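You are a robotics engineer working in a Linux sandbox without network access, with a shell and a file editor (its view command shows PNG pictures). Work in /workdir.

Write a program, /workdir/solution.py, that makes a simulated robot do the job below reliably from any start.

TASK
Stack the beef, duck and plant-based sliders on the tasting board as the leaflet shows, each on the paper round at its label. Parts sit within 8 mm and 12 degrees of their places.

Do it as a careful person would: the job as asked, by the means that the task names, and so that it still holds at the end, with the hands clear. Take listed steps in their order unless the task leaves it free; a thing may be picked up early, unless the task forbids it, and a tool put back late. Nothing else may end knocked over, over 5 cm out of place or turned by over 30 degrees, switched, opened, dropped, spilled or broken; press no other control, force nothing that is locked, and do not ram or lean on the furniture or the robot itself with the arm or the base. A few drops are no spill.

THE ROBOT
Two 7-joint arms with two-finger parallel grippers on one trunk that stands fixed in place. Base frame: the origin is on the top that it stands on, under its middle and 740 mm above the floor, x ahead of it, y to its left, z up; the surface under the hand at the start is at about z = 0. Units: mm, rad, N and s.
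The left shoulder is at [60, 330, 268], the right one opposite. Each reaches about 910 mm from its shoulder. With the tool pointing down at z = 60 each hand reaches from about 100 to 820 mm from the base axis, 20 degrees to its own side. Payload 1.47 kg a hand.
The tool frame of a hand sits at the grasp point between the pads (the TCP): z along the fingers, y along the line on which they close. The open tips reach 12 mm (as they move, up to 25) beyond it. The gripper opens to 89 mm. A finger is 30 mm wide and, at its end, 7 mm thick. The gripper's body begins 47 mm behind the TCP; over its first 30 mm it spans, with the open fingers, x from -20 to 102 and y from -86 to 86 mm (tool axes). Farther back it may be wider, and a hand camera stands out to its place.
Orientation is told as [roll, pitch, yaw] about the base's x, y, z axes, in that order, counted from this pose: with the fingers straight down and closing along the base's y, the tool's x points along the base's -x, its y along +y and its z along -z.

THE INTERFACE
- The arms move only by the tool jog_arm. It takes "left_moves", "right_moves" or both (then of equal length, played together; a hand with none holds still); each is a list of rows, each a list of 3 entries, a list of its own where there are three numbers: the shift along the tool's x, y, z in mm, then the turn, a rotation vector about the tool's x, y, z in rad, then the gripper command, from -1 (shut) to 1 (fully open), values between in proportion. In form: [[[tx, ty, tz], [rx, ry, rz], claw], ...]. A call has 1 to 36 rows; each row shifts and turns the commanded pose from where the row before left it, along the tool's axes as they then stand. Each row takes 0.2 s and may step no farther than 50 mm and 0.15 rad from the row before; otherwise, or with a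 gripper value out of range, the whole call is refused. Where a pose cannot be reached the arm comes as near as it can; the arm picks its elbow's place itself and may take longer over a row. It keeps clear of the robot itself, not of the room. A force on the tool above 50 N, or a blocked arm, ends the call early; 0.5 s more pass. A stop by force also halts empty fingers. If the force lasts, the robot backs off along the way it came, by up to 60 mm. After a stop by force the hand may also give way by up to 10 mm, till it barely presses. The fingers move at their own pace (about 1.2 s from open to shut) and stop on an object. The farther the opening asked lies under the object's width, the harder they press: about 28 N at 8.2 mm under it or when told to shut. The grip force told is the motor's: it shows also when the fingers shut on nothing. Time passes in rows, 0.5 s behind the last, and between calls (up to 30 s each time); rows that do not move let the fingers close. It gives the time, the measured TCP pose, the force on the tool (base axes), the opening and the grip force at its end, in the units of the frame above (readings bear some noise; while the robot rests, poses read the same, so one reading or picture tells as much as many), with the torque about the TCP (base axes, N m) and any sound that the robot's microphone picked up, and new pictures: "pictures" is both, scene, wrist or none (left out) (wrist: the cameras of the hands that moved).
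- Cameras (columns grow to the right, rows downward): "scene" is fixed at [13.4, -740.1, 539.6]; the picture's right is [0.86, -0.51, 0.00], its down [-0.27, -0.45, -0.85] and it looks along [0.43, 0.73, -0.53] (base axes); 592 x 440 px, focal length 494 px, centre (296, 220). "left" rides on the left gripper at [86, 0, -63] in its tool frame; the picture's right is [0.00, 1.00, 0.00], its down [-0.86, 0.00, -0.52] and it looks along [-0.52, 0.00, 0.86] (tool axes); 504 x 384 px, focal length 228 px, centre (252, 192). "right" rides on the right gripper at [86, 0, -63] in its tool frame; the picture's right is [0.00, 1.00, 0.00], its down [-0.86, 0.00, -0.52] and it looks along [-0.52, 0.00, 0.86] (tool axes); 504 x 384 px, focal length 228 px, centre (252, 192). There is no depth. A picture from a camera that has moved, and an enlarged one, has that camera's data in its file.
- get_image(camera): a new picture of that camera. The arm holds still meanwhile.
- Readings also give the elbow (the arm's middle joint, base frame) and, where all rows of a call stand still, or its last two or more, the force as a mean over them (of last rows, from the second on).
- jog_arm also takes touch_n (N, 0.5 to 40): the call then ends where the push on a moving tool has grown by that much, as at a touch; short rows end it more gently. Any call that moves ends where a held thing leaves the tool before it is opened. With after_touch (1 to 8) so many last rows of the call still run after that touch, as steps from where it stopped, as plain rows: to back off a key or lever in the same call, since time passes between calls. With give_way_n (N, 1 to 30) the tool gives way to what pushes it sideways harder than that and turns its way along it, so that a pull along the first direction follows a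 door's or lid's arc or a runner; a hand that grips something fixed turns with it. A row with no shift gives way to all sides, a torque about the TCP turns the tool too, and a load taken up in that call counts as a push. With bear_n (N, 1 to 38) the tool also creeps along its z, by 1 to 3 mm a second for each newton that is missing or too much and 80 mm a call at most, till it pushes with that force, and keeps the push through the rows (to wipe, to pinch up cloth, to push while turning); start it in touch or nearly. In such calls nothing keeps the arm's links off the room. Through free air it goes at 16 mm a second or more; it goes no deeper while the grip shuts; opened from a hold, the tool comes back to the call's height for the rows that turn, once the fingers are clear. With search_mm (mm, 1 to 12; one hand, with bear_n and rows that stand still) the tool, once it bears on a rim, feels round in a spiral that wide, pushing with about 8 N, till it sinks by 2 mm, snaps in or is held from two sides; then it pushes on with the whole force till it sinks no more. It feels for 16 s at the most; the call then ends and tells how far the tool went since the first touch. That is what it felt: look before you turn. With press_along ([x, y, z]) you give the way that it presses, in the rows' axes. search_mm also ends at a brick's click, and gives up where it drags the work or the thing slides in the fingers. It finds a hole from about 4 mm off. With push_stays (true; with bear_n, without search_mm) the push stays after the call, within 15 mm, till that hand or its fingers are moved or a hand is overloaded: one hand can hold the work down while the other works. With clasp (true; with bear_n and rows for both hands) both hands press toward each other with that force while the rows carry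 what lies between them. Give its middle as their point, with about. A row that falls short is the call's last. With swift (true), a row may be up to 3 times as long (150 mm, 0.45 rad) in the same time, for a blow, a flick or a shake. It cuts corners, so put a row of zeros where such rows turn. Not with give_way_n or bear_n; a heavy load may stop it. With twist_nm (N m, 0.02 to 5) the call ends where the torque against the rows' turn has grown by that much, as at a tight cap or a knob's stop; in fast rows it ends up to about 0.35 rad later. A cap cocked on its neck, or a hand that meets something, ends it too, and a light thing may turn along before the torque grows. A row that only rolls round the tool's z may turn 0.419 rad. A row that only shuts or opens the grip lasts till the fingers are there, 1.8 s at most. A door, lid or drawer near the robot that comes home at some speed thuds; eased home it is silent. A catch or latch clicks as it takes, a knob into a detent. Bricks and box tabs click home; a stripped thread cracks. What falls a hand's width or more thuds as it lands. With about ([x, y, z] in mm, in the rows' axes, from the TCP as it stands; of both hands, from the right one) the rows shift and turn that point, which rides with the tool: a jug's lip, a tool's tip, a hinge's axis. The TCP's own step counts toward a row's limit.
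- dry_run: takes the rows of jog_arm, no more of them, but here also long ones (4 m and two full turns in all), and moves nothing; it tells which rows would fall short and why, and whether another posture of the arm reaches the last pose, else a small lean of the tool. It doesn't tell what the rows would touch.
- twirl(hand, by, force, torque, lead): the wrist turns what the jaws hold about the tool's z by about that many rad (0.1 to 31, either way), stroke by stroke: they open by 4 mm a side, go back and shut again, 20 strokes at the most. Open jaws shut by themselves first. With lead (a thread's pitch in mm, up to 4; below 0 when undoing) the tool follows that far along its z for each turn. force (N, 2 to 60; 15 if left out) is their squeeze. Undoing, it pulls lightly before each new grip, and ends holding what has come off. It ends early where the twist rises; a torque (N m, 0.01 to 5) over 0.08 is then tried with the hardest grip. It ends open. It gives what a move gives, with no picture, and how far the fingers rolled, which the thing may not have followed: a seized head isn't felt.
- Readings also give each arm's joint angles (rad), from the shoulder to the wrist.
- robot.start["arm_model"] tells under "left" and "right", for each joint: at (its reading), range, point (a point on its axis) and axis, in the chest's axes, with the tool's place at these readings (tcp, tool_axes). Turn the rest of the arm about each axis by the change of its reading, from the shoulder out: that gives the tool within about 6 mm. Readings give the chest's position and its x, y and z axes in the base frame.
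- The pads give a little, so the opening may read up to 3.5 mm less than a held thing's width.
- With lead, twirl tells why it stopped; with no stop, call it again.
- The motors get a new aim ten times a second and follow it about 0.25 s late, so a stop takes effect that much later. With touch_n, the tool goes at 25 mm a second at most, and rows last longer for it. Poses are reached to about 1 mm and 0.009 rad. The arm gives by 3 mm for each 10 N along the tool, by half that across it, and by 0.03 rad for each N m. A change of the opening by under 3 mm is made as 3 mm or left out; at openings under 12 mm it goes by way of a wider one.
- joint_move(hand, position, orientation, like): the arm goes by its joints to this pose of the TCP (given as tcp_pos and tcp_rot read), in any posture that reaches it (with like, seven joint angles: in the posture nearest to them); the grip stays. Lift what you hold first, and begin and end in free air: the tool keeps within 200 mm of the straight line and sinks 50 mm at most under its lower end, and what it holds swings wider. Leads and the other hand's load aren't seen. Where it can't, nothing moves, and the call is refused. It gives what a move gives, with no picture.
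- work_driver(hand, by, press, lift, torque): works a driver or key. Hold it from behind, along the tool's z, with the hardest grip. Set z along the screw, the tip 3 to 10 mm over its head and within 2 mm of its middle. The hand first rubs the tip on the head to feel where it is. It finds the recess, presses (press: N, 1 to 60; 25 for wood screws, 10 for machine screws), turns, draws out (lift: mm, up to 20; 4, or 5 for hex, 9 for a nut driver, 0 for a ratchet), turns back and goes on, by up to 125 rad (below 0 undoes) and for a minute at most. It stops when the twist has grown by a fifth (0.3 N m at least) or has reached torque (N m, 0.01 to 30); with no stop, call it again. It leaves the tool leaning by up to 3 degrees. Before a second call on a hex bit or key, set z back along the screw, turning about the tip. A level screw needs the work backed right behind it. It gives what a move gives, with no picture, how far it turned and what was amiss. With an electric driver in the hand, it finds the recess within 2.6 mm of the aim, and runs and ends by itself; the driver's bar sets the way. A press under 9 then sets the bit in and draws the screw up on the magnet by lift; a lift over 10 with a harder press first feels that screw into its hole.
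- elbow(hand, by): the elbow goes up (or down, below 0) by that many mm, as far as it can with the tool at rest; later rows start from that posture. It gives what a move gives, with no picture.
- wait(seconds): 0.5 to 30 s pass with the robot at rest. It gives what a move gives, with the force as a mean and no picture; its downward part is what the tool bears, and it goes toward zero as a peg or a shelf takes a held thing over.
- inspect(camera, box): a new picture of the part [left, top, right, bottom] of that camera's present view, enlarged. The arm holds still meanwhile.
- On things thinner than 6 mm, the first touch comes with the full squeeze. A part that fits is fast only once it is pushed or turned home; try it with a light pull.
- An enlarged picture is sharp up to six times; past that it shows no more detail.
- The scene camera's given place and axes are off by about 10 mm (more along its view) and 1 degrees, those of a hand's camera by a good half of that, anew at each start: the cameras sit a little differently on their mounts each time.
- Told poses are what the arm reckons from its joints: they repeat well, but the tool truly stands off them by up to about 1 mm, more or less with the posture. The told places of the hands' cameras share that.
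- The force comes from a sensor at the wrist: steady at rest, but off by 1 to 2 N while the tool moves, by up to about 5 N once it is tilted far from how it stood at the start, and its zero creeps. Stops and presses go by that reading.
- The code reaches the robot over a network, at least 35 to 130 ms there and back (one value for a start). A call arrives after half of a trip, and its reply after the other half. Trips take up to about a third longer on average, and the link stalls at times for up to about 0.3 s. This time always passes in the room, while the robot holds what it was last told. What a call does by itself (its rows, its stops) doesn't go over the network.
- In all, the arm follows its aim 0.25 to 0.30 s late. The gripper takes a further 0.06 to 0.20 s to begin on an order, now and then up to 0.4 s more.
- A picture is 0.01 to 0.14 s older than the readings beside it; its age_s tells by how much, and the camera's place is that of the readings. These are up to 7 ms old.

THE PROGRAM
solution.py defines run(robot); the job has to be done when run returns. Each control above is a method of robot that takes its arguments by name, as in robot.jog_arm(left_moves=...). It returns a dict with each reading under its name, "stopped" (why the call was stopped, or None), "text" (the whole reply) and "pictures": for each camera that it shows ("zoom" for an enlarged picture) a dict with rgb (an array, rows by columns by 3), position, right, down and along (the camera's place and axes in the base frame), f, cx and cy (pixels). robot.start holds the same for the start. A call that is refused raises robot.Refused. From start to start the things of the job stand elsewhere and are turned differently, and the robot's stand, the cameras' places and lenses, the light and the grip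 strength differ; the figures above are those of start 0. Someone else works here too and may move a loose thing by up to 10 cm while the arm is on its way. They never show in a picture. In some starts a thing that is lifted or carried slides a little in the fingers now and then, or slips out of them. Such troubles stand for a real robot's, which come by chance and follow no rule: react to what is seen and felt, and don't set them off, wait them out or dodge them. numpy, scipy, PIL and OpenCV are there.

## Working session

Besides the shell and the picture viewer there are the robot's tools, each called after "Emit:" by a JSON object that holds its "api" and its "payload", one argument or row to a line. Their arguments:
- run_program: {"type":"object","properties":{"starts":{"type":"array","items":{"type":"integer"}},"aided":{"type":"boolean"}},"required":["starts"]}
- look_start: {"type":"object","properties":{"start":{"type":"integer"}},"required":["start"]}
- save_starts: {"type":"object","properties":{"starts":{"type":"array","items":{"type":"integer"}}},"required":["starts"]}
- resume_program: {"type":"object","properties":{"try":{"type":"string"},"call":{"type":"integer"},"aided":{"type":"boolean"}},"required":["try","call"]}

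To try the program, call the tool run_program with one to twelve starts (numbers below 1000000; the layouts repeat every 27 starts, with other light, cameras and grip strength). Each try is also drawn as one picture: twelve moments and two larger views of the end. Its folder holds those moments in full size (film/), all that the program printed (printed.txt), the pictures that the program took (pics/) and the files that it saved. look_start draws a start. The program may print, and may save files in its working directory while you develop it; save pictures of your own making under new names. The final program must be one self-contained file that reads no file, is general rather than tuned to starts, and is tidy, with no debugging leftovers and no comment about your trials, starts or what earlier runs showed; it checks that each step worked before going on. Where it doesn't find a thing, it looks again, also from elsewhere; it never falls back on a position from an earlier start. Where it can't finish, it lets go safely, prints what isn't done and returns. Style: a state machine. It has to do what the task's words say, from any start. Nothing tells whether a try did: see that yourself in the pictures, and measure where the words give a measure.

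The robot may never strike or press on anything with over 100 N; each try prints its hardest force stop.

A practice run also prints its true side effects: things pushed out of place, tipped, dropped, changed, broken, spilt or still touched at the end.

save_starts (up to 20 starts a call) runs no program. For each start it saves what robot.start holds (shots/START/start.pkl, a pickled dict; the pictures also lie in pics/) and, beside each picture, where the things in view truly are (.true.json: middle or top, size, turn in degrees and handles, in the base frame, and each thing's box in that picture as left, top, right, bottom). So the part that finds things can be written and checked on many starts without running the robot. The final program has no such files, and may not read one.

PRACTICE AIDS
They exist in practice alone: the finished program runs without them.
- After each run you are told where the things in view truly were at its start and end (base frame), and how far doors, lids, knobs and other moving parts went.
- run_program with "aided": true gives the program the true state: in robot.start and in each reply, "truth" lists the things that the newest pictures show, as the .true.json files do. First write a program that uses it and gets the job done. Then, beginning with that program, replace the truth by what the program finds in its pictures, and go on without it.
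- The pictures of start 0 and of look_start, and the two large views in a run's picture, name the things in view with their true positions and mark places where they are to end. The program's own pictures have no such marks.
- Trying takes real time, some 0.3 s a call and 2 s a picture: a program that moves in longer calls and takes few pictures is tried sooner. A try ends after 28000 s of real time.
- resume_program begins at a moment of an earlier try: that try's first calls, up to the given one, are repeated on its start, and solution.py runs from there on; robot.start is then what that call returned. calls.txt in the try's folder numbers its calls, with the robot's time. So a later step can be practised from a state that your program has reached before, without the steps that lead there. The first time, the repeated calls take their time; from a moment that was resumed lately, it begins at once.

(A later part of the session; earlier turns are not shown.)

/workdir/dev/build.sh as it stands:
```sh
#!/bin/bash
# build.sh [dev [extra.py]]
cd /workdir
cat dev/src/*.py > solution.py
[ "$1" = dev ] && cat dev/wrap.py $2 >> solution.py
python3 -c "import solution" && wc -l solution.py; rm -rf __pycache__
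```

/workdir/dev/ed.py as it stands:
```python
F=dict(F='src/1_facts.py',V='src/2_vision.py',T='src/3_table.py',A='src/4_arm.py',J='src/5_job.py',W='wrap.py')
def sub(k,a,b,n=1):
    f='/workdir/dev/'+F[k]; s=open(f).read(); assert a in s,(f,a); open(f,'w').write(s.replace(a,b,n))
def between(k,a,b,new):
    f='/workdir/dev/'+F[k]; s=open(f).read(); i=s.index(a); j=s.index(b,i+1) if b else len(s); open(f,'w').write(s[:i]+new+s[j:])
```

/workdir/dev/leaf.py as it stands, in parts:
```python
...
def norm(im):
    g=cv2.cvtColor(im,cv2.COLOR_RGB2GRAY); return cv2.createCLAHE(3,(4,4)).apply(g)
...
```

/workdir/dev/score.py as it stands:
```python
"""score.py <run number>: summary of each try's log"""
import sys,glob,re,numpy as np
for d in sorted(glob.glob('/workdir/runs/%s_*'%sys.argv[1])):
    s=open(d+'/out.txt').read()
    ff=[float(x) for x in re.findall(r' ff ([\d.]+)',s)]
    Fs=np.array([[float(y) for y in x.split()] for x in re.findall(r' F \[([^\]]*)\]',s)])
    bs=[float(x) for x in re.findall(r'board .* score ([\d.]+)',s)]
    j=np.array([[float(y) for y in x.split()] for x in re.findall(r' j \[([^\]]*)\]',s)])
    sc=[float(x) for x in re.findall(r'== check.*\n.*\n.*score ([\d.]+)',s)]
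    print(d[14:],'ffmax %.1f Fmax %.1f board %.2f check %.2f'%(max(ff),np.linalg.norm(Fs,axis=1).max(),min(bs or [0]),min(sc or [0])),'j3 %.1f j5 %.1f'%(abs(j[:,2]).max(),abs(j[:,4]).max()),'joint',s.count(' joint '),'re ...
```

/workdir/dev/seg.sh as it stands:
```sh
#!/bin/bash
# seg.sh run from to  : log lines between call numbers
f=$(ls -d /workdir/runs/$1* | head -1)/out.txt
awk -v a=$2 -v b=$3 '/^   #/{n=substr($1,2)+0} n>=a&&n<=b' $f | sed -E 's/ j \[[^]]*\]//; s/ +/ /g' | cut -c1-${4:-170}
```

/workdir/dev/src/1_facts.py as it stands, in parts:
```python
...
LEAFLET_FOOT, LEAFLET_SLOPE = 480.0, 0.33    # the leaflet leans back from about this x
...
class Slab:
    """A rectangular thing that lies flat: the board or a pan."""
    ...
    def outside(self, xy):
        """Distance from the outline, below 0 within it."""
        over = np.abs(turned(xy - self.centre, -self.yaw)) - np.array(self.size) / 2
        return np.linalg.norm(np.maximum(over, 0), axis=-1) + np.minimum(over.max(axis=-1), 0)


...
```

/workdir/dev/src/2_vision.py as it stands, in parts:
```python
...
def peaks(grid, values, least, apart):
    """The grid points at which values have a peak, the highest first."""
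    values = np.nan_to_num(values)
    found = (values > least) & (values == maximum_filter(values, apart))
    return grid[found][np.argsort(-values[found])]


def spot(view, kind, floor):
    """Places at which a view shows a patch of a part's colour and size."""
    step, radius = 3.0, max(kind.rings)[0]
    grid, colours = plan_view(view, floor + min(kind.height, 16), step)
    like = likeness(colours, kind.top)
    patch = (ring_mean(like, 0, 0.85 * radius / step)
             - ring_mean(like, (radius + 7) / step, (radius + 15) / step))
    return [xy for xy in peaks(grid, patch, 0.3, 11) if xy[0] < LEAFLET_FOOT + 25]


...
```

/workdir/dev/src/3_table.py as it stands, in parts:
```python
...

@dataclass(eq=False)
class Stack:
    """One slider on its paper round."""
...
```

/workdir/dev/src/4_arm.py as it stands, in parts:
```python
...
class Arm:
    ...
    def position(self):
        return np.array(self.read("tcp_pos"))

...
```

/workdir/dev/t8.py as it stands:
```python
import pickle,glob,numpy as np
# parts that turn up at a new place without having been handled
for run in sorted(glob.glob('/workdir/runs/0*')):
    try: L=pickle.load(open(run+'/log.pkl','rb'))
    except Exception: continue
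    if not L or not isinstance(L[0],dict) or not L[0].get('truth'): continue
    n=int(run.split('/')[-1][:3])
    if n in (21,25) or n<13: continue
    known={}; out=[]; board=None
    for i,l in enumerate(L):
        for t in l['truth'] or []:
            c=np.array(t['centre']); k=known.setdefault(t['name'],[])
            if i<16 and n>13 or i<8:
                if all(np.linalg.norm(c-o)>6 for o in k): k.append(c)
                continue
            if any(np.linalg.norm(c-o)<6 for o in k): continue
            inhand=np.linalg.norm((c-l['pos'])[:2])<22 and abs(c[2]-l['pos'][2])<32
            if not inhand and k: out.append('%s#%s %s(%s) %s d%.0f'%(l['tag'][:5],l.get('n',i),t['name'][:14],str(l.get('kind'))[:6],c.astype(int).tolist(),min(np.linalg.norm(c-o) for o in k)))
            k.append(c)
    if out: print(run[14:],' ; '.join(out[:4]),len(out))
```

```bash
cd /workdir/dev; cat > /tmp/e7.py <<'E'
import sys; sys.path.insert(0,'/workdir/dev')
from ed import *
sub('V','''    return [xy for xy in peaks(grid, patch, 0.3, 11) if xy[0] < LEAFLET_FOOT + 25]
''','''    return [xy for xy in peaks(grid, patch, 0.3, 11) if WORK_AREA.outside(xy) < 0]
''')
sub('F','''@dataclass(eq=False)
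class Part:''','''WORK_AREA = Slab(np.array([270.0, 0.0]), 0.0, (480, 1600))    # between robot and leaflet


@dataclass(eq=False)
class Part:''')
E
python3 /tmp/e7.py; cat > x_stale.py <<'E'
def inject(px, job):
    # while a part is carried, every other loose part is on record 95 mm from where it is
    carry = job.carry
    def stale():
        a = np.r_[job.stack.centre - job.arm.position[:2], 0]; side = np.array([-a[1], a[0], 0]) / np.linalg.norm(a)
        shifts = [(p, side * 95 * np.sign((p.centre - job.arm.position) @ side)) for p in job.table.loose]
        for p, s in shifts: p.state[:3] += s
        try: return carry()
        finally:
            for p, s in shifts: p.state[:3] -= s
    job.carry = stale
E
./build.sh dev dev/x_stale.py
```

```text
1565 solution.py
```

Emit:
{"api": "run_program", "payload": {
  "starts": [143,144,145,146,147,148],
  "aided": true
}}

```text
start 143: the program ran to its end; ended at 605 s after 436 calls; force stops 0; side effects: none; picture: runs/029_start143/film.png
truly, at the start (base frame, mm): tasting board middle [296.0, 203.0, 8.0], turned -93.0 degrees; slider bun heel middle [260.0, 621.0, 12.0], turned -76.0 degrees; cheddar beef patty middle [166.0, -21.0, 10.0], turned -93.0 degrees; cheddar beef patty middle [243.0, -194.0, 10.0], turned -93.0 degrees; pickle slice middle [158.0, -190.0, 9.0], turned -93.0 degrees; sesame slider crown middle [343.0, 641.0, 18.0], turned -76.0 degrees; slider bun heel middle [281.0, 538.0, 12.0], turned -76.0 degrees; white cheese duck patty middle [331.0, -113.0, 11.0], turned -93.0 degrees; tomato slice middle [250.0, -24.0, 9.0], turned -93.0 degrees; red onion slice middle [247.0, -109.0, 9.0], turned -93.0 degrees; sesame slider crown middle [363.0, 559.0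, 18.0], turned -76.0 degrees; slider bun heel middle [301.0, 456.0, 12.0], turned -76.0 degrees; tomato slice middle [328.0, -198.0, 9.0], turned -93.0 degrees; plain plant-based patty middle [162.0, -105.0, 11.0], turned -93.0 degrees; pickle slice middle [335.0, -28.0, 9.0], turned -93.0 degrees; sesame slider crown middle [384.0, 476.0, 18.0], turned -76.0 degrees
truly, at the end (base frame, mm): tasting board middle [296.0, 203.0, 8.0], turned -93.0 degrees; slider bun heel middle [314.0, 297.0, 24.0], turned -58.0 degrees; cheddar beef patty middle [316.0, 299.0, 37.0], turned -94.0 degrees; cheddar beef patty middle [315.0, 298.0, 48.0], turned -93.0 degrees; sesame slider crown middle [316.0, 296.0, 77.0], turned -125.0 degrees; slider bun heel middle [309.0, 202.0, 24.0], turned -113.0 degrees; white cheese duck patty middle [310.0, 201.0, 38.0], turned -93.0 degrees; red onion slice middle [311.0, 202.0, 59.0], turned -87.0 degrees; sesame slider crown middle [309.0, 202.0, 78.0], turned -106.0 degrees; slider bun heel middle [303.0, 108.0, 24.0], turned -141.0 degrees; tomato slice middle [310.0, 203.0, 50.0], turned -75.0 degrees; plain plant-based patty middle [304.0, 108.0, 49.0], turned -75.0 degrees; pickle slice middle [315.0, 298.0, 58.0], turned -81.0 degrees; sesame slider crown middle [304.0, 107.0, 79.0], turned -81.0 degrees; shallow bun pan middle [322.0, 549.0, 6.0], turned -76.0 degrees
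The beef slider is stacked.
The duck slider is stacked.
The plant slider is stacked.
t=605 calls=436 cpu=21 approach(duck0 #74)

start 144: the program ran to its end; ended at 610 s after 445 calls; force stops 0; side effects: none; picture: runs/029_start144/film.png
truly, at the start (base frame, mm): tasting board middle [277.0, 45.0, 8.0], turned -103.0 degrees; slider bun heel middle [182.0, 480.0, 12.0], turned -80.0 degrees; cheddar beef patty middle [198.0, -209.0, 10.0], turned -93.0 degrees; cheddar beef patty middle [272.0, -383.0, 10.0], turned -93.0 degrees; pickle slice middle [188.0, -378.0, 9.0], turned -93.0 degrees; sesame slider crown middle [266.0, 495.0, 18.0], turned -80.0 degrees; slider bun heel middle [198.0, 396.0, 12.0], turned -80.0 degrees; white cheese duck patty middle [362.0, -304.0, 11.0], turned -93.0 degrees; tomato slice middle [283.0, -214.0, 9.0], turned -93.0 degrees; red onion slice middle [278.0, -299.0, 9.0], turned -93.0 degrees; sesame slider crown middle [281.0, 411.0, 18.0], turned -80.0 degrees; slider bun heel middle [213.0, 312.0, 12.0], turned -80.0 degrees; tomato slice middle [357.0, -389.0, 9.0], turned -93.0 degrees; plain plant-based patty middle [193.0, -293.0, 11.0], turned -93.0 degrees; pickle slice middle [368.0, -219.0, 9.0], turned -93.0 degrees; sesame slider crown middle [296.0, 328.0, 18.0], turned -80.0 degrees
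truly, at the end (base frame, mm): tasting board middle [277.0, 45.0, 8.0], turned -103.0 degrees; slider bun heel middle [312.0, 135.0, 24.0], turned -140.0 degrees; cheddar beef patty middle [312.0, 134.0, 37.0], turned -103.0 degrees; cheddar beef patty middle [311.0, 134.0, 48.0], turned -103.0 degrees; pickle slice middle [267.0, -52.0, 60.0], turned -45.0 degrees; sesame slider crown middle [312.0, 134.0, 77.0], turned -140.0 degrees; slider bun heel middle [290.0, 42.0, 24.0], turned -116.0 degrees; white cheese duck patty middle [290.0, 40.0, 38.0], turned -12.0 degrees; tomato slice middle [268.0, -52.0, 37.0], turned -88.0 degrees; red onion slice middle [290.0, 41.0, 59.0], turned -69.0 degrees; sesame slider crown middle [290.0, 42.0, 78.0], turned -115.0 degrees; slider bun heel middle [268.0, -51.0, 24.0], turned -97.0 degrees; tomato slice middle [290.0, 41.0, 50.0], turned -57.0 degrees; plain plant-based patty middle [269.0, -51.0, 49.0], turned -69.0 degrees; pickle slice middle [312.0, 134.0, 58.0], turned -63.0 degrees; sesame slider crown middle [268.0, -51.0, 79.0], turned -158.0 degrees
The beef slider is stacked.
The duck slider is stacked.
The plant slider is stacked.
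t=610 calls=445 cpu=22

start 145: the program ran to its end; ended at 575 s after 442 calls; force stops 0; side effects: none; picture: runs/029_start145/film.png
truly, at the start (base frame, mm): tasting board middle [320.0, 18.0, 8.0], turned -91.0 degrees; slider bun heel middle [238.0, 432.0, 12.0], turned -92.0 degrees; cheddar beef patty middle [241.0, -219.0, 10.0], turned -90.0 degrees; cheddar beef patty middle [326.0, -389.0, 10.0], turned -90.0 degrees; pickle slice middle [241.0, -389.0, 9.0], turned -90.0 degrees; sesame slider crown middle [322.0, 428.0, 18.0], turned -92.0 degrees; slider bun heel middle [234.0, 347.0, 12.0], turned -92.0 degrees; white cheese duck patty middle [411.0, -304.0, 11.0], turned -90.0 degrees; tomato slice middle [326.0, -219.0, 9.0], turned -90.0 degrees; red onion slice middle [326.0, -304.0, 9.0], turned -90.0 degrees; sesame slider crown middle [319.0, 344.0, 18.0], turned -92.0 degrees; slider bun heel middle [231.0, 262.0, 12.0], turned -92.0 degrees; tomato slice middle [411.0, -389.0, 9.0], turned -90.0 degrees; plain plant-based patty middle [241.0, -304.0, 11.0], turned -90.0 degrees; pickle slice middle [411.0, -219.0, 9.0], turned -90.0 degrees; sesame slider crown middle [316.0, 259.0, 18.0], turned -92.0 degrees
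truly, at the end (base frame, mm): tasting board middle [320.0, 18.0, 8.0], turned -91.0 degrees; slider bun heel middle [337.0, 112.0, 24.0], turned -147.0 degrees; cheddar beef patty middle [335.0, 113.0, 37.0], turned -91.0 degrees; cheddar beef patty middle [335.0, 113.0, 48.0], turned -89.0 degrees; pickle slice middle [330.0, -78.0, 60.0], turned -36.0 degrees; sesame slider crown middle [336.0, 113.0, 77.0], turned -153.0 degrees; slider bun heel middle [334.0, 17.0, 24.0], turned -121.0 degrees; white cheese duck patty middle [333.0, 18.0, 38.0], turned -91.0 degrees; tomato slice middle [331.0, -77.0, 37.0], turned -84.0 degrees; red onion slice middle [332.0, 18.0, 59.0], turned -66.0 degrees; sesame slider crown middle [334.0, 19.0, 78.0], turned -109.0 degrees; slider bun heel middle [332.0, -76.0, 24.0], turned -103.0 degrees; tomato slice middle [333.0, 18.0, 50.0], turned -114.0 degrees; plain plant-based patty middle [331.0, -77.0, 49.0], turned -71.0 degrees; pickle slice middle [335.0, 112.0, 58.0], turned -96.0 degrees; sesame slider crown middle [331.0, -77.0, 79.0], turned -104.0 degrees
The beef slider is stacked.
The duck slider is stacked.
The plant slider is stacked.
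t=575 calls=442 cpu=22 approach(duck4 #377)

start 146: the program ran to its end; ended at 622 s after 451 calls; force stops 0; side effects: none; picture: runs/029_start146/film.png
truly, at the start (base frame, mm): tasting board middle [265.0, 16.0, 8.0], turned -141.0 degrees; slider bun heel middle [298.0, 444.0, 12.0], turned -115.0 degrees; cheddar beef patty middle [246.0, -221.0, 10.0], turned -97.0 degrees; cheddar beef patty middle [309.0, -401.0, 10.0], turned -97.0 degrees; pickle slice middle [225.0, -390.0, 9.0], turned -97.0 degrees; sesame slider crown middle [375.0, 408.0, 18.0], turned -115.0 degrees; slider bun heel middle [263.0, 366.0, 12.0], turned -115.0 degrees; white cheese duck patty middle [404.0, -327.0, 11.0], turned -97.0 degrees; tomato slice middle [331.0, -232.0, 9.0], turned -97.0 degrees; red onion slice middle [320.0, -316.0, 9.0], turned -97.0 degrees; sesame slider crown middle [340.0, 331.0, 18.0], turned -115.0 degrees; slider bun heel middle [227.0, 289.0, 12.0], turned -115.0 degrees; tomato slice middle [393.0, -411.0, 9.0], turned -97.0 degrees; plain plant-based patty middle [235.0, -305.0, 11.0], turned -97.0 degrees; pickle slice middle [415.0, -243.0, 9.0], turned -97.0 degrees; sesame slider crown middle [304.0, 254.0, 18.0], turned -115.0 degrees
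truly, at the end (base frame, mm): tasting board middle [265.0, 16.0, 8.0], turned -141.0 degrees; slider bun heel middle [273.0, 6.0, 24.0], turned -108.0 degrees; cheddar beef patty middle [347.0, 65.0, 37.0], turned -142.0 degrees; cheddar beef patty middle [349.0, 64.0, 48.0], turned -52.0 degrees; pickle slice middle [199.0, -54.0, 60.0], turned -56.0 degrees; sesame slider crown middle [274.0, 5.0, 78.0], turned -169.0 degrees; slider bun heel middle [349.0, 64.0, 24.0], turned -138.0 degrees; white cheese duck patty middle [273.0, 5.0, 38.0], turned -51.0 degrees; tomato slice middle [199.0, -54.0, 37.0], turned -38.0 degrees; red onion slice middle [274.0, 5.0, 59.0], turned -74.0 degrees; sesame slider crown middle [348.0, 65.0, 77.0], turned -135.0 degrees; slider bun heel middle [200.0, -55.0, 24.0], turned -163.0 degrees; tomato slice middle [274.0, 6.0, 50.0], turned -63.0 degrees; plain plant-based patty middle [199.0, -53.0, 49.0], turned -73.0 degrees; pickle slice middle [348.0, 63.0, 58.0], turned -103.0 degrees; sesame slider crown middle [199.0, -55.0, 79.0], turned -114.0 degrees
The beef slider is stacked.
The duck slider is stacked.
The plant slider is stacked.
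t=622 calls=451 cpu=23 approach(plant1 #174) search(plant1 #184)

start 147: the program ran to its end; ended at 573 s after 440 calls; force stops 0; side effects: none; picture: runs/029_start147/film.png
truly, at the start (base frame, mm): tasting board middle [310.0, 219.0, 8.0], turned -178.0 degrees; slider bun heel middle [288.0, 613.0, 12.0], turned -98.0 degrees; cheddar beef patty middle [182.0, 42.0, 10.0], turned -100.0 degrees; cheddar beef patty middle [235.0, -140.0, 10.0], turned -100.0 degrees; sesame slider crown middle [373.0, 601.0, 18.0], turned -98.0 degrees; slider bun heel middle [277.0, 529.0, 12.0], turned -98.0 degrees; white cheese duck patty middle [334.0, -72.0, 11.0], turned -100.0 degrees; tomato slice middle [265.0, 27.0, 9.0], turned -100.0 degrees; red onion slice middle [250.0, -56.0, 9.0], turned -100.0 degrees; sesame slider crown middle [361.0, 517.0, 18.0], turned -98.0 degrees; slider bun heel middle [265.0, 445.0, 12.0], turned -98.0 degrees; tomato slice middle [319.0, -155.0, 9.0], turned -100.0 degrees; pickle slice middle [349.0, 12.0, 9.0], turned -100.0 degrees; sesame slider crown middle [349.0, 433.0, 18.0], turned -98.0 degrees; leaflet middle [597.0, 70.0, 133.0], turned -97.0 degrees; shallow bun pan middle [319.0, 523.0, 6.0], turned -98.0 degrees
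truly, at the end (base frame, mm): tasting board middle [310.0, 219.0, 8.0], turned -178.0 degrees; slider bun heel middle [216.0, 202.0, 24.0], turned -147.0 degrees; cheddar beef patty middle [404.0, 210.0, 37.0], turned -87.0 degrees; cheddar beef patty middle [404.0, 209.0, 48.0], turned -87.0 degrees; pickle slice middle [215.0, 200.0, 60.0], turned -87.0 degrees; sesame slider crown middle [216.0, 202.0, 79.0], turned -146.0 degrees; slider bun heel middle [311.0, 204.0, 24.0], turned -135.0 degrees; white cheese duck patty middle [311.0, 206.0, 38.0], turned -87.0 degrees; tomato slice middle [214.0, 202.0, 37.0], turned -83.0 degrees; red onion slice middle [310.0, 205.0, 59.0], turned -94.0 degrees; sesame slider crown middle [310.0, 205.0, 78.0], turned -127.0 degrees; slider bun heel middle [405.0, 208.0, 24.0], turned 171.0 degrees; tomato slice middle [309.0, 205.0, 50.0], turned -82.0 degrees; plain plant-based patty middle [216.0, 202.0, 49.0], turned -47.0 degrees; pickle slice middle [405.0, 208.0, 58.0], turned -99.0 degrees; sesame slider crown middle [405.0, 209.0, 77.0], turned -92.0 degrees
The beef slider is stacked.
The duck slider is stacked.
The plant slider is stacked.
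t=573 calls=440 cpu=21

start 148: the program ran to its end; ended at 618 s after 443 calls; force stops 0; side effects: none; picture: runs/029_start148/film.png
truly, at the start (base frame, mm): tasting board middle [293.0, 57.0, 8.0], turned -102.0 degrees; slider bun heel middle [206.0, 481.0, 12.0], turned -77.0 degrees; cheddar beef patty middle [253.0, -172.0, 10.0], turned -90.0 degrees; cheddar beef patty middle [338.0, -342.0, 10.0], turned -90.0 degrees; pickle slice middle [253.0, -342.0, 9.0], turned -90.0 degrees; sesame slider crown middle [289.0, 500.0, 18.0], turned -77.0 degrees; slider bun heel middle [225.0, 398.0, 12.0], turned -77.0 degrees; white cheese duck patty middle [423.0, -257.0, 11.0], turned -90.0 degrees; tomato slice middle [338.0, -172.0, 9.0], turned -90.0 degrees; red onion slice middle [338.0, -257.0, 9.0], turned -90.0 degrees; sesame slider crown middle [308.0, 417.0, 18.0], turned -77.0 degrees; slider bun heel middle [245.0, 315.0, 12.0], turned -77.0 degrees; tomato slice middle [423.0, -342.0, 9.0], turned -90.0 degrees; plain plant-based patty middle [253.0, -257.0, 11.0], turned -90.0 degrees; pickle slice middle [423.0, -172.0, 9.0], turned -90.0 degrees; sesame slider crown middle [327.0, 334.0, 18.0], turned -77.0 degrees
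truly, at the end (base frame, mm): tasting board middle [293.0, 57.0, 8.0], turned -102.0 degrees; slider bun heel middle [328.0, 147.0, 24.0], turned -78.0 degrees; cheddar beef patty middle [326.0, 147.0, 37.0], turned -12.0 degrees; cheddar beef patty middle [325.0, 148.0, 48.0], turned -102.0 degrees; pickle slice middle [286.0, -37.0, 60.0], turned -30.0 degrees; sesame slider crown middle [326.0, 147.0, 77.0], turned -144.0 degrees; slider bun heel middle [307.0, 54.0, 24.0], turned -111.0 degrees; white cheese duck patty middle [307.0, 56.0, 38.0], turned 168.0 degrees; tomato slice middle [286.0, -39.0, 37.0], turned -77.0 degrees; red onion slice middle [306.0, 56.0, 59.0], turned -67.0 degrees; sesame slider crown middle [307.0, 54.0, 78.0], turned -113.0 degrees; slider bun heel middle [287.0, -38.0, 24.0], turned -107.0 degrees; tomato slice middle [306.0, 54.0, 50.0], turned -114.0 degrees; plain plant-based patty middle [285.0, -37.0, 49.0], turned -78.0 degrees; pickle slice middle [326.0, 146.0, 58.0], turned -143.0 degrees; sesame slider crown middle [287.0, -38.0, 79.0], turned -101.0 degrees
The beef slider is stacked.
The duck slider is stacked.
The plant slider is stacked.
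t=618 calls=443 cpu=22 approach(duck1 #153)
```

```bash
cd /workdir/dev; python3 t8.py | grep '^029' | cut -c1-260; python3 score.py 029 2>&1 | tail -8 | cut -c1-200; ./seg.sh 029_start146 168 186 150 | grep -v 'wait\|look'; python3 errs.py 029 | awk '/minscore/{print $1,$2,$3,$(NF-5),$(NF-4),$(NF-1),$NF; next}{print}' | cut -c1-110 | paste - - | column -t -s$'\t'
```

```text
029_start143 appro#72 slider bun hee(bun he) [300, 515, 12] d30 1
029_start145 appro#97 sesame slider (bun he) [246, 307, 18] d82 1
029_start146 appro#174 tomato slice(tomato) [240, -231, 9] d91 1
029_start147 check#220 cheddar beef p(chedda) [404, 209, 48] d6 1
029_start148 appro#151 white cheese d(duck p) [436, -229, 11] d31 1
029_start143 ffmax 4.4 Fmax 2.5 board 0.28 check 0.69 j3 2.4 j5 0.7 joint 6 refused 0 dry 0 short 0 sound 0
029_start144 ffmax 4.4 Fmax 2.6 board 0.26 check 0.73 j3 1.1 j5 0.7 joint 5 refused 0 dry 0 short 0 sound 0
029_start145 ffmax 21.1 Fmax 2.6 board 0.28 check 0.73 j3 1.2 j5 0.7 joint 6 refused 0 dry 0 short 0 sound 0
029_start146 ffmax 18.3 Fmax 6.0 board 0.30 check 0.63 j3 1.7 j5 0.8 joint 5 refused 0 dry 0 short 0 sound 0
029_start147 ffmax 20.5 Fmax 4.0 board 0.29 check 0.73 j3 2.3 j5 0.7 joint 4 refused 0 dry 0 short 0 sound 0
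029_start148 ffmax 10.1 Fmax 2.4 board 0.30 check 0.72 j3 1.1 j5 1.0 joint 6 refused 0 dry 0 short 0 sound 0
 fit duck patty [273.7 5.4 38.5] tilt 0 yaw 39 score 0.90 moved [0.1 0.1 0. ] err [-0.3 0.4 -0.5] ttilt 0
== choose t=249 None None
== approach t=249 ('plant', 1) tomato slice
 #171 jog_a r1 [273.6 5.5 107.2] rot [-0.01, 0.0, -2.33] w 69.5 ff 0.0 F [-0.2 -0.2 -0.1] 
 #172 jog_a r1 [273.6 5.5 107.1] rot [-0.01, 0.0, -2.33] w 61.6 ff 0.1 F [-0.5 -0.3 0.1] 
 #173 jog_a r9 [ 331.5 -231.3 75.4] rot [0.0, 0.0, -2.41] w 61.6 ff 0.0 F [-0.3 0. 0.3] 
 fit tomato slice [ 330.5 -231.5 9. ] tilt 0 yaw 0 score 0.00 moved [-0. -0. 0.] err [90.5 -0.5 0. ] ttilt 0
 fit pickle slice [ 415. -242.2 8.5] tilt 0 yaw 0 score 0.85 moved [-0.4 1. 0. ] err [-0. 0.8 -0.5] ttilt 0
 fit plant-based patty [ 235. -305. 11.] tilt 0 yaw 0 score 0.78 moved [-0.6 -0.9 0. ] err [-0. -0. 0.] ttilt 0
== choose t=256 ('plant', 1) None
== search t=256 ('plant', 1) None
 #175 jog_a r8 [ 330.1 -231.7 200.7] rot [0.0, 0.0, -1.79] w 61.6 ff 0.1 F [-0.1 -0.3 0. ] 
 #177 jog_a r19 [ 330.9 -231.7 200.8] rot [0.0, 0.0, 2.49] w 61.6 ff 0.0 F [-0.1 -0.3 0.3] 
 stray tomato slice [ 241. -230.6 9. ] tilt 0 score 0.76 err [1. 0.4 0. ] ttilt 0
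 #179 jog_a r5 [ 243.4 -229. 129.9] rot [0.0, -0.0, 2.24] w 61.6 ff 0.0 F [ 0.1 -0.3 0.1] 
 #181 jog_a r14 [ 244.6 -228.4 129.7] rot [0.0, -0.0, -2.64] w 61.6 ff 0.0 F [ 0. -0.4 0. ] 
 #183 jog_a r14 [ 244.4 -229.6 130. ] rot [0.0, 0.0, -1.24] w 61.6 ff 0.0 F [-0.3 0. 0.1] 
 measured [ 241.2 -230.6 9. ] tilt 0 score 0.73 err [1.2 0.4 0. ] ttilt 0
== choose t=272 ('plant', 1) tomato slice
== approach t=272 ('plant', 1) tomato slicebash: column: command not found
```

```bash
cd /workdir/dev; ls; ls ../runs | tail -30; cat build.sh; wc -l src/*.py
```

```text
aided.py
base.py
build.sh
bundle0.py
cal.pkl
cal.py
cal2.pkl
clean_v1.py
data.py
ed.py
errs.py
faces.pkl
leaf.py
mont.py
out.txt
score.py
seg.sh
src
t1.py
t10.py
t2.py
t3.py
t4.py
t5.py
t6.py
t7.py
t8.py
t9.py
vt.py
vt2.py
vt3.py
wrap.py
x_board.py
x_drop.py
x_hard.py
x_odd.py
x_stale.py
023_start2
024_start14
024_start15
024_start17
025_start12
025_start18
025_start19
025_start20
026_start22
027_start131
027_start132
027_start133
027_start134
027_start135
027_start136
027_start137
027_start138
027_start139
027_start140
027_start141
027_start142
028_start132
028_start140
028_start142
029_start143
029_start144
029_start145
029_start146
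029_start147
029_start148
#!/bin/bash
# build.sh [dev [extra.py]]
cd /workdir
cat dev/src/*.py > solution.py
[ "$1" = dev ] && cat dev/wrap.py $2 >> solution.py
python3 -c "import solution" && wc -l solution.py; rm -rf __pycache__
  170 src/1_facts.py
  368 src/2_vision.py
  124 src/3_table.py
  301 src/4_arm.py
  498 src/5_job.py
 1461 total
```

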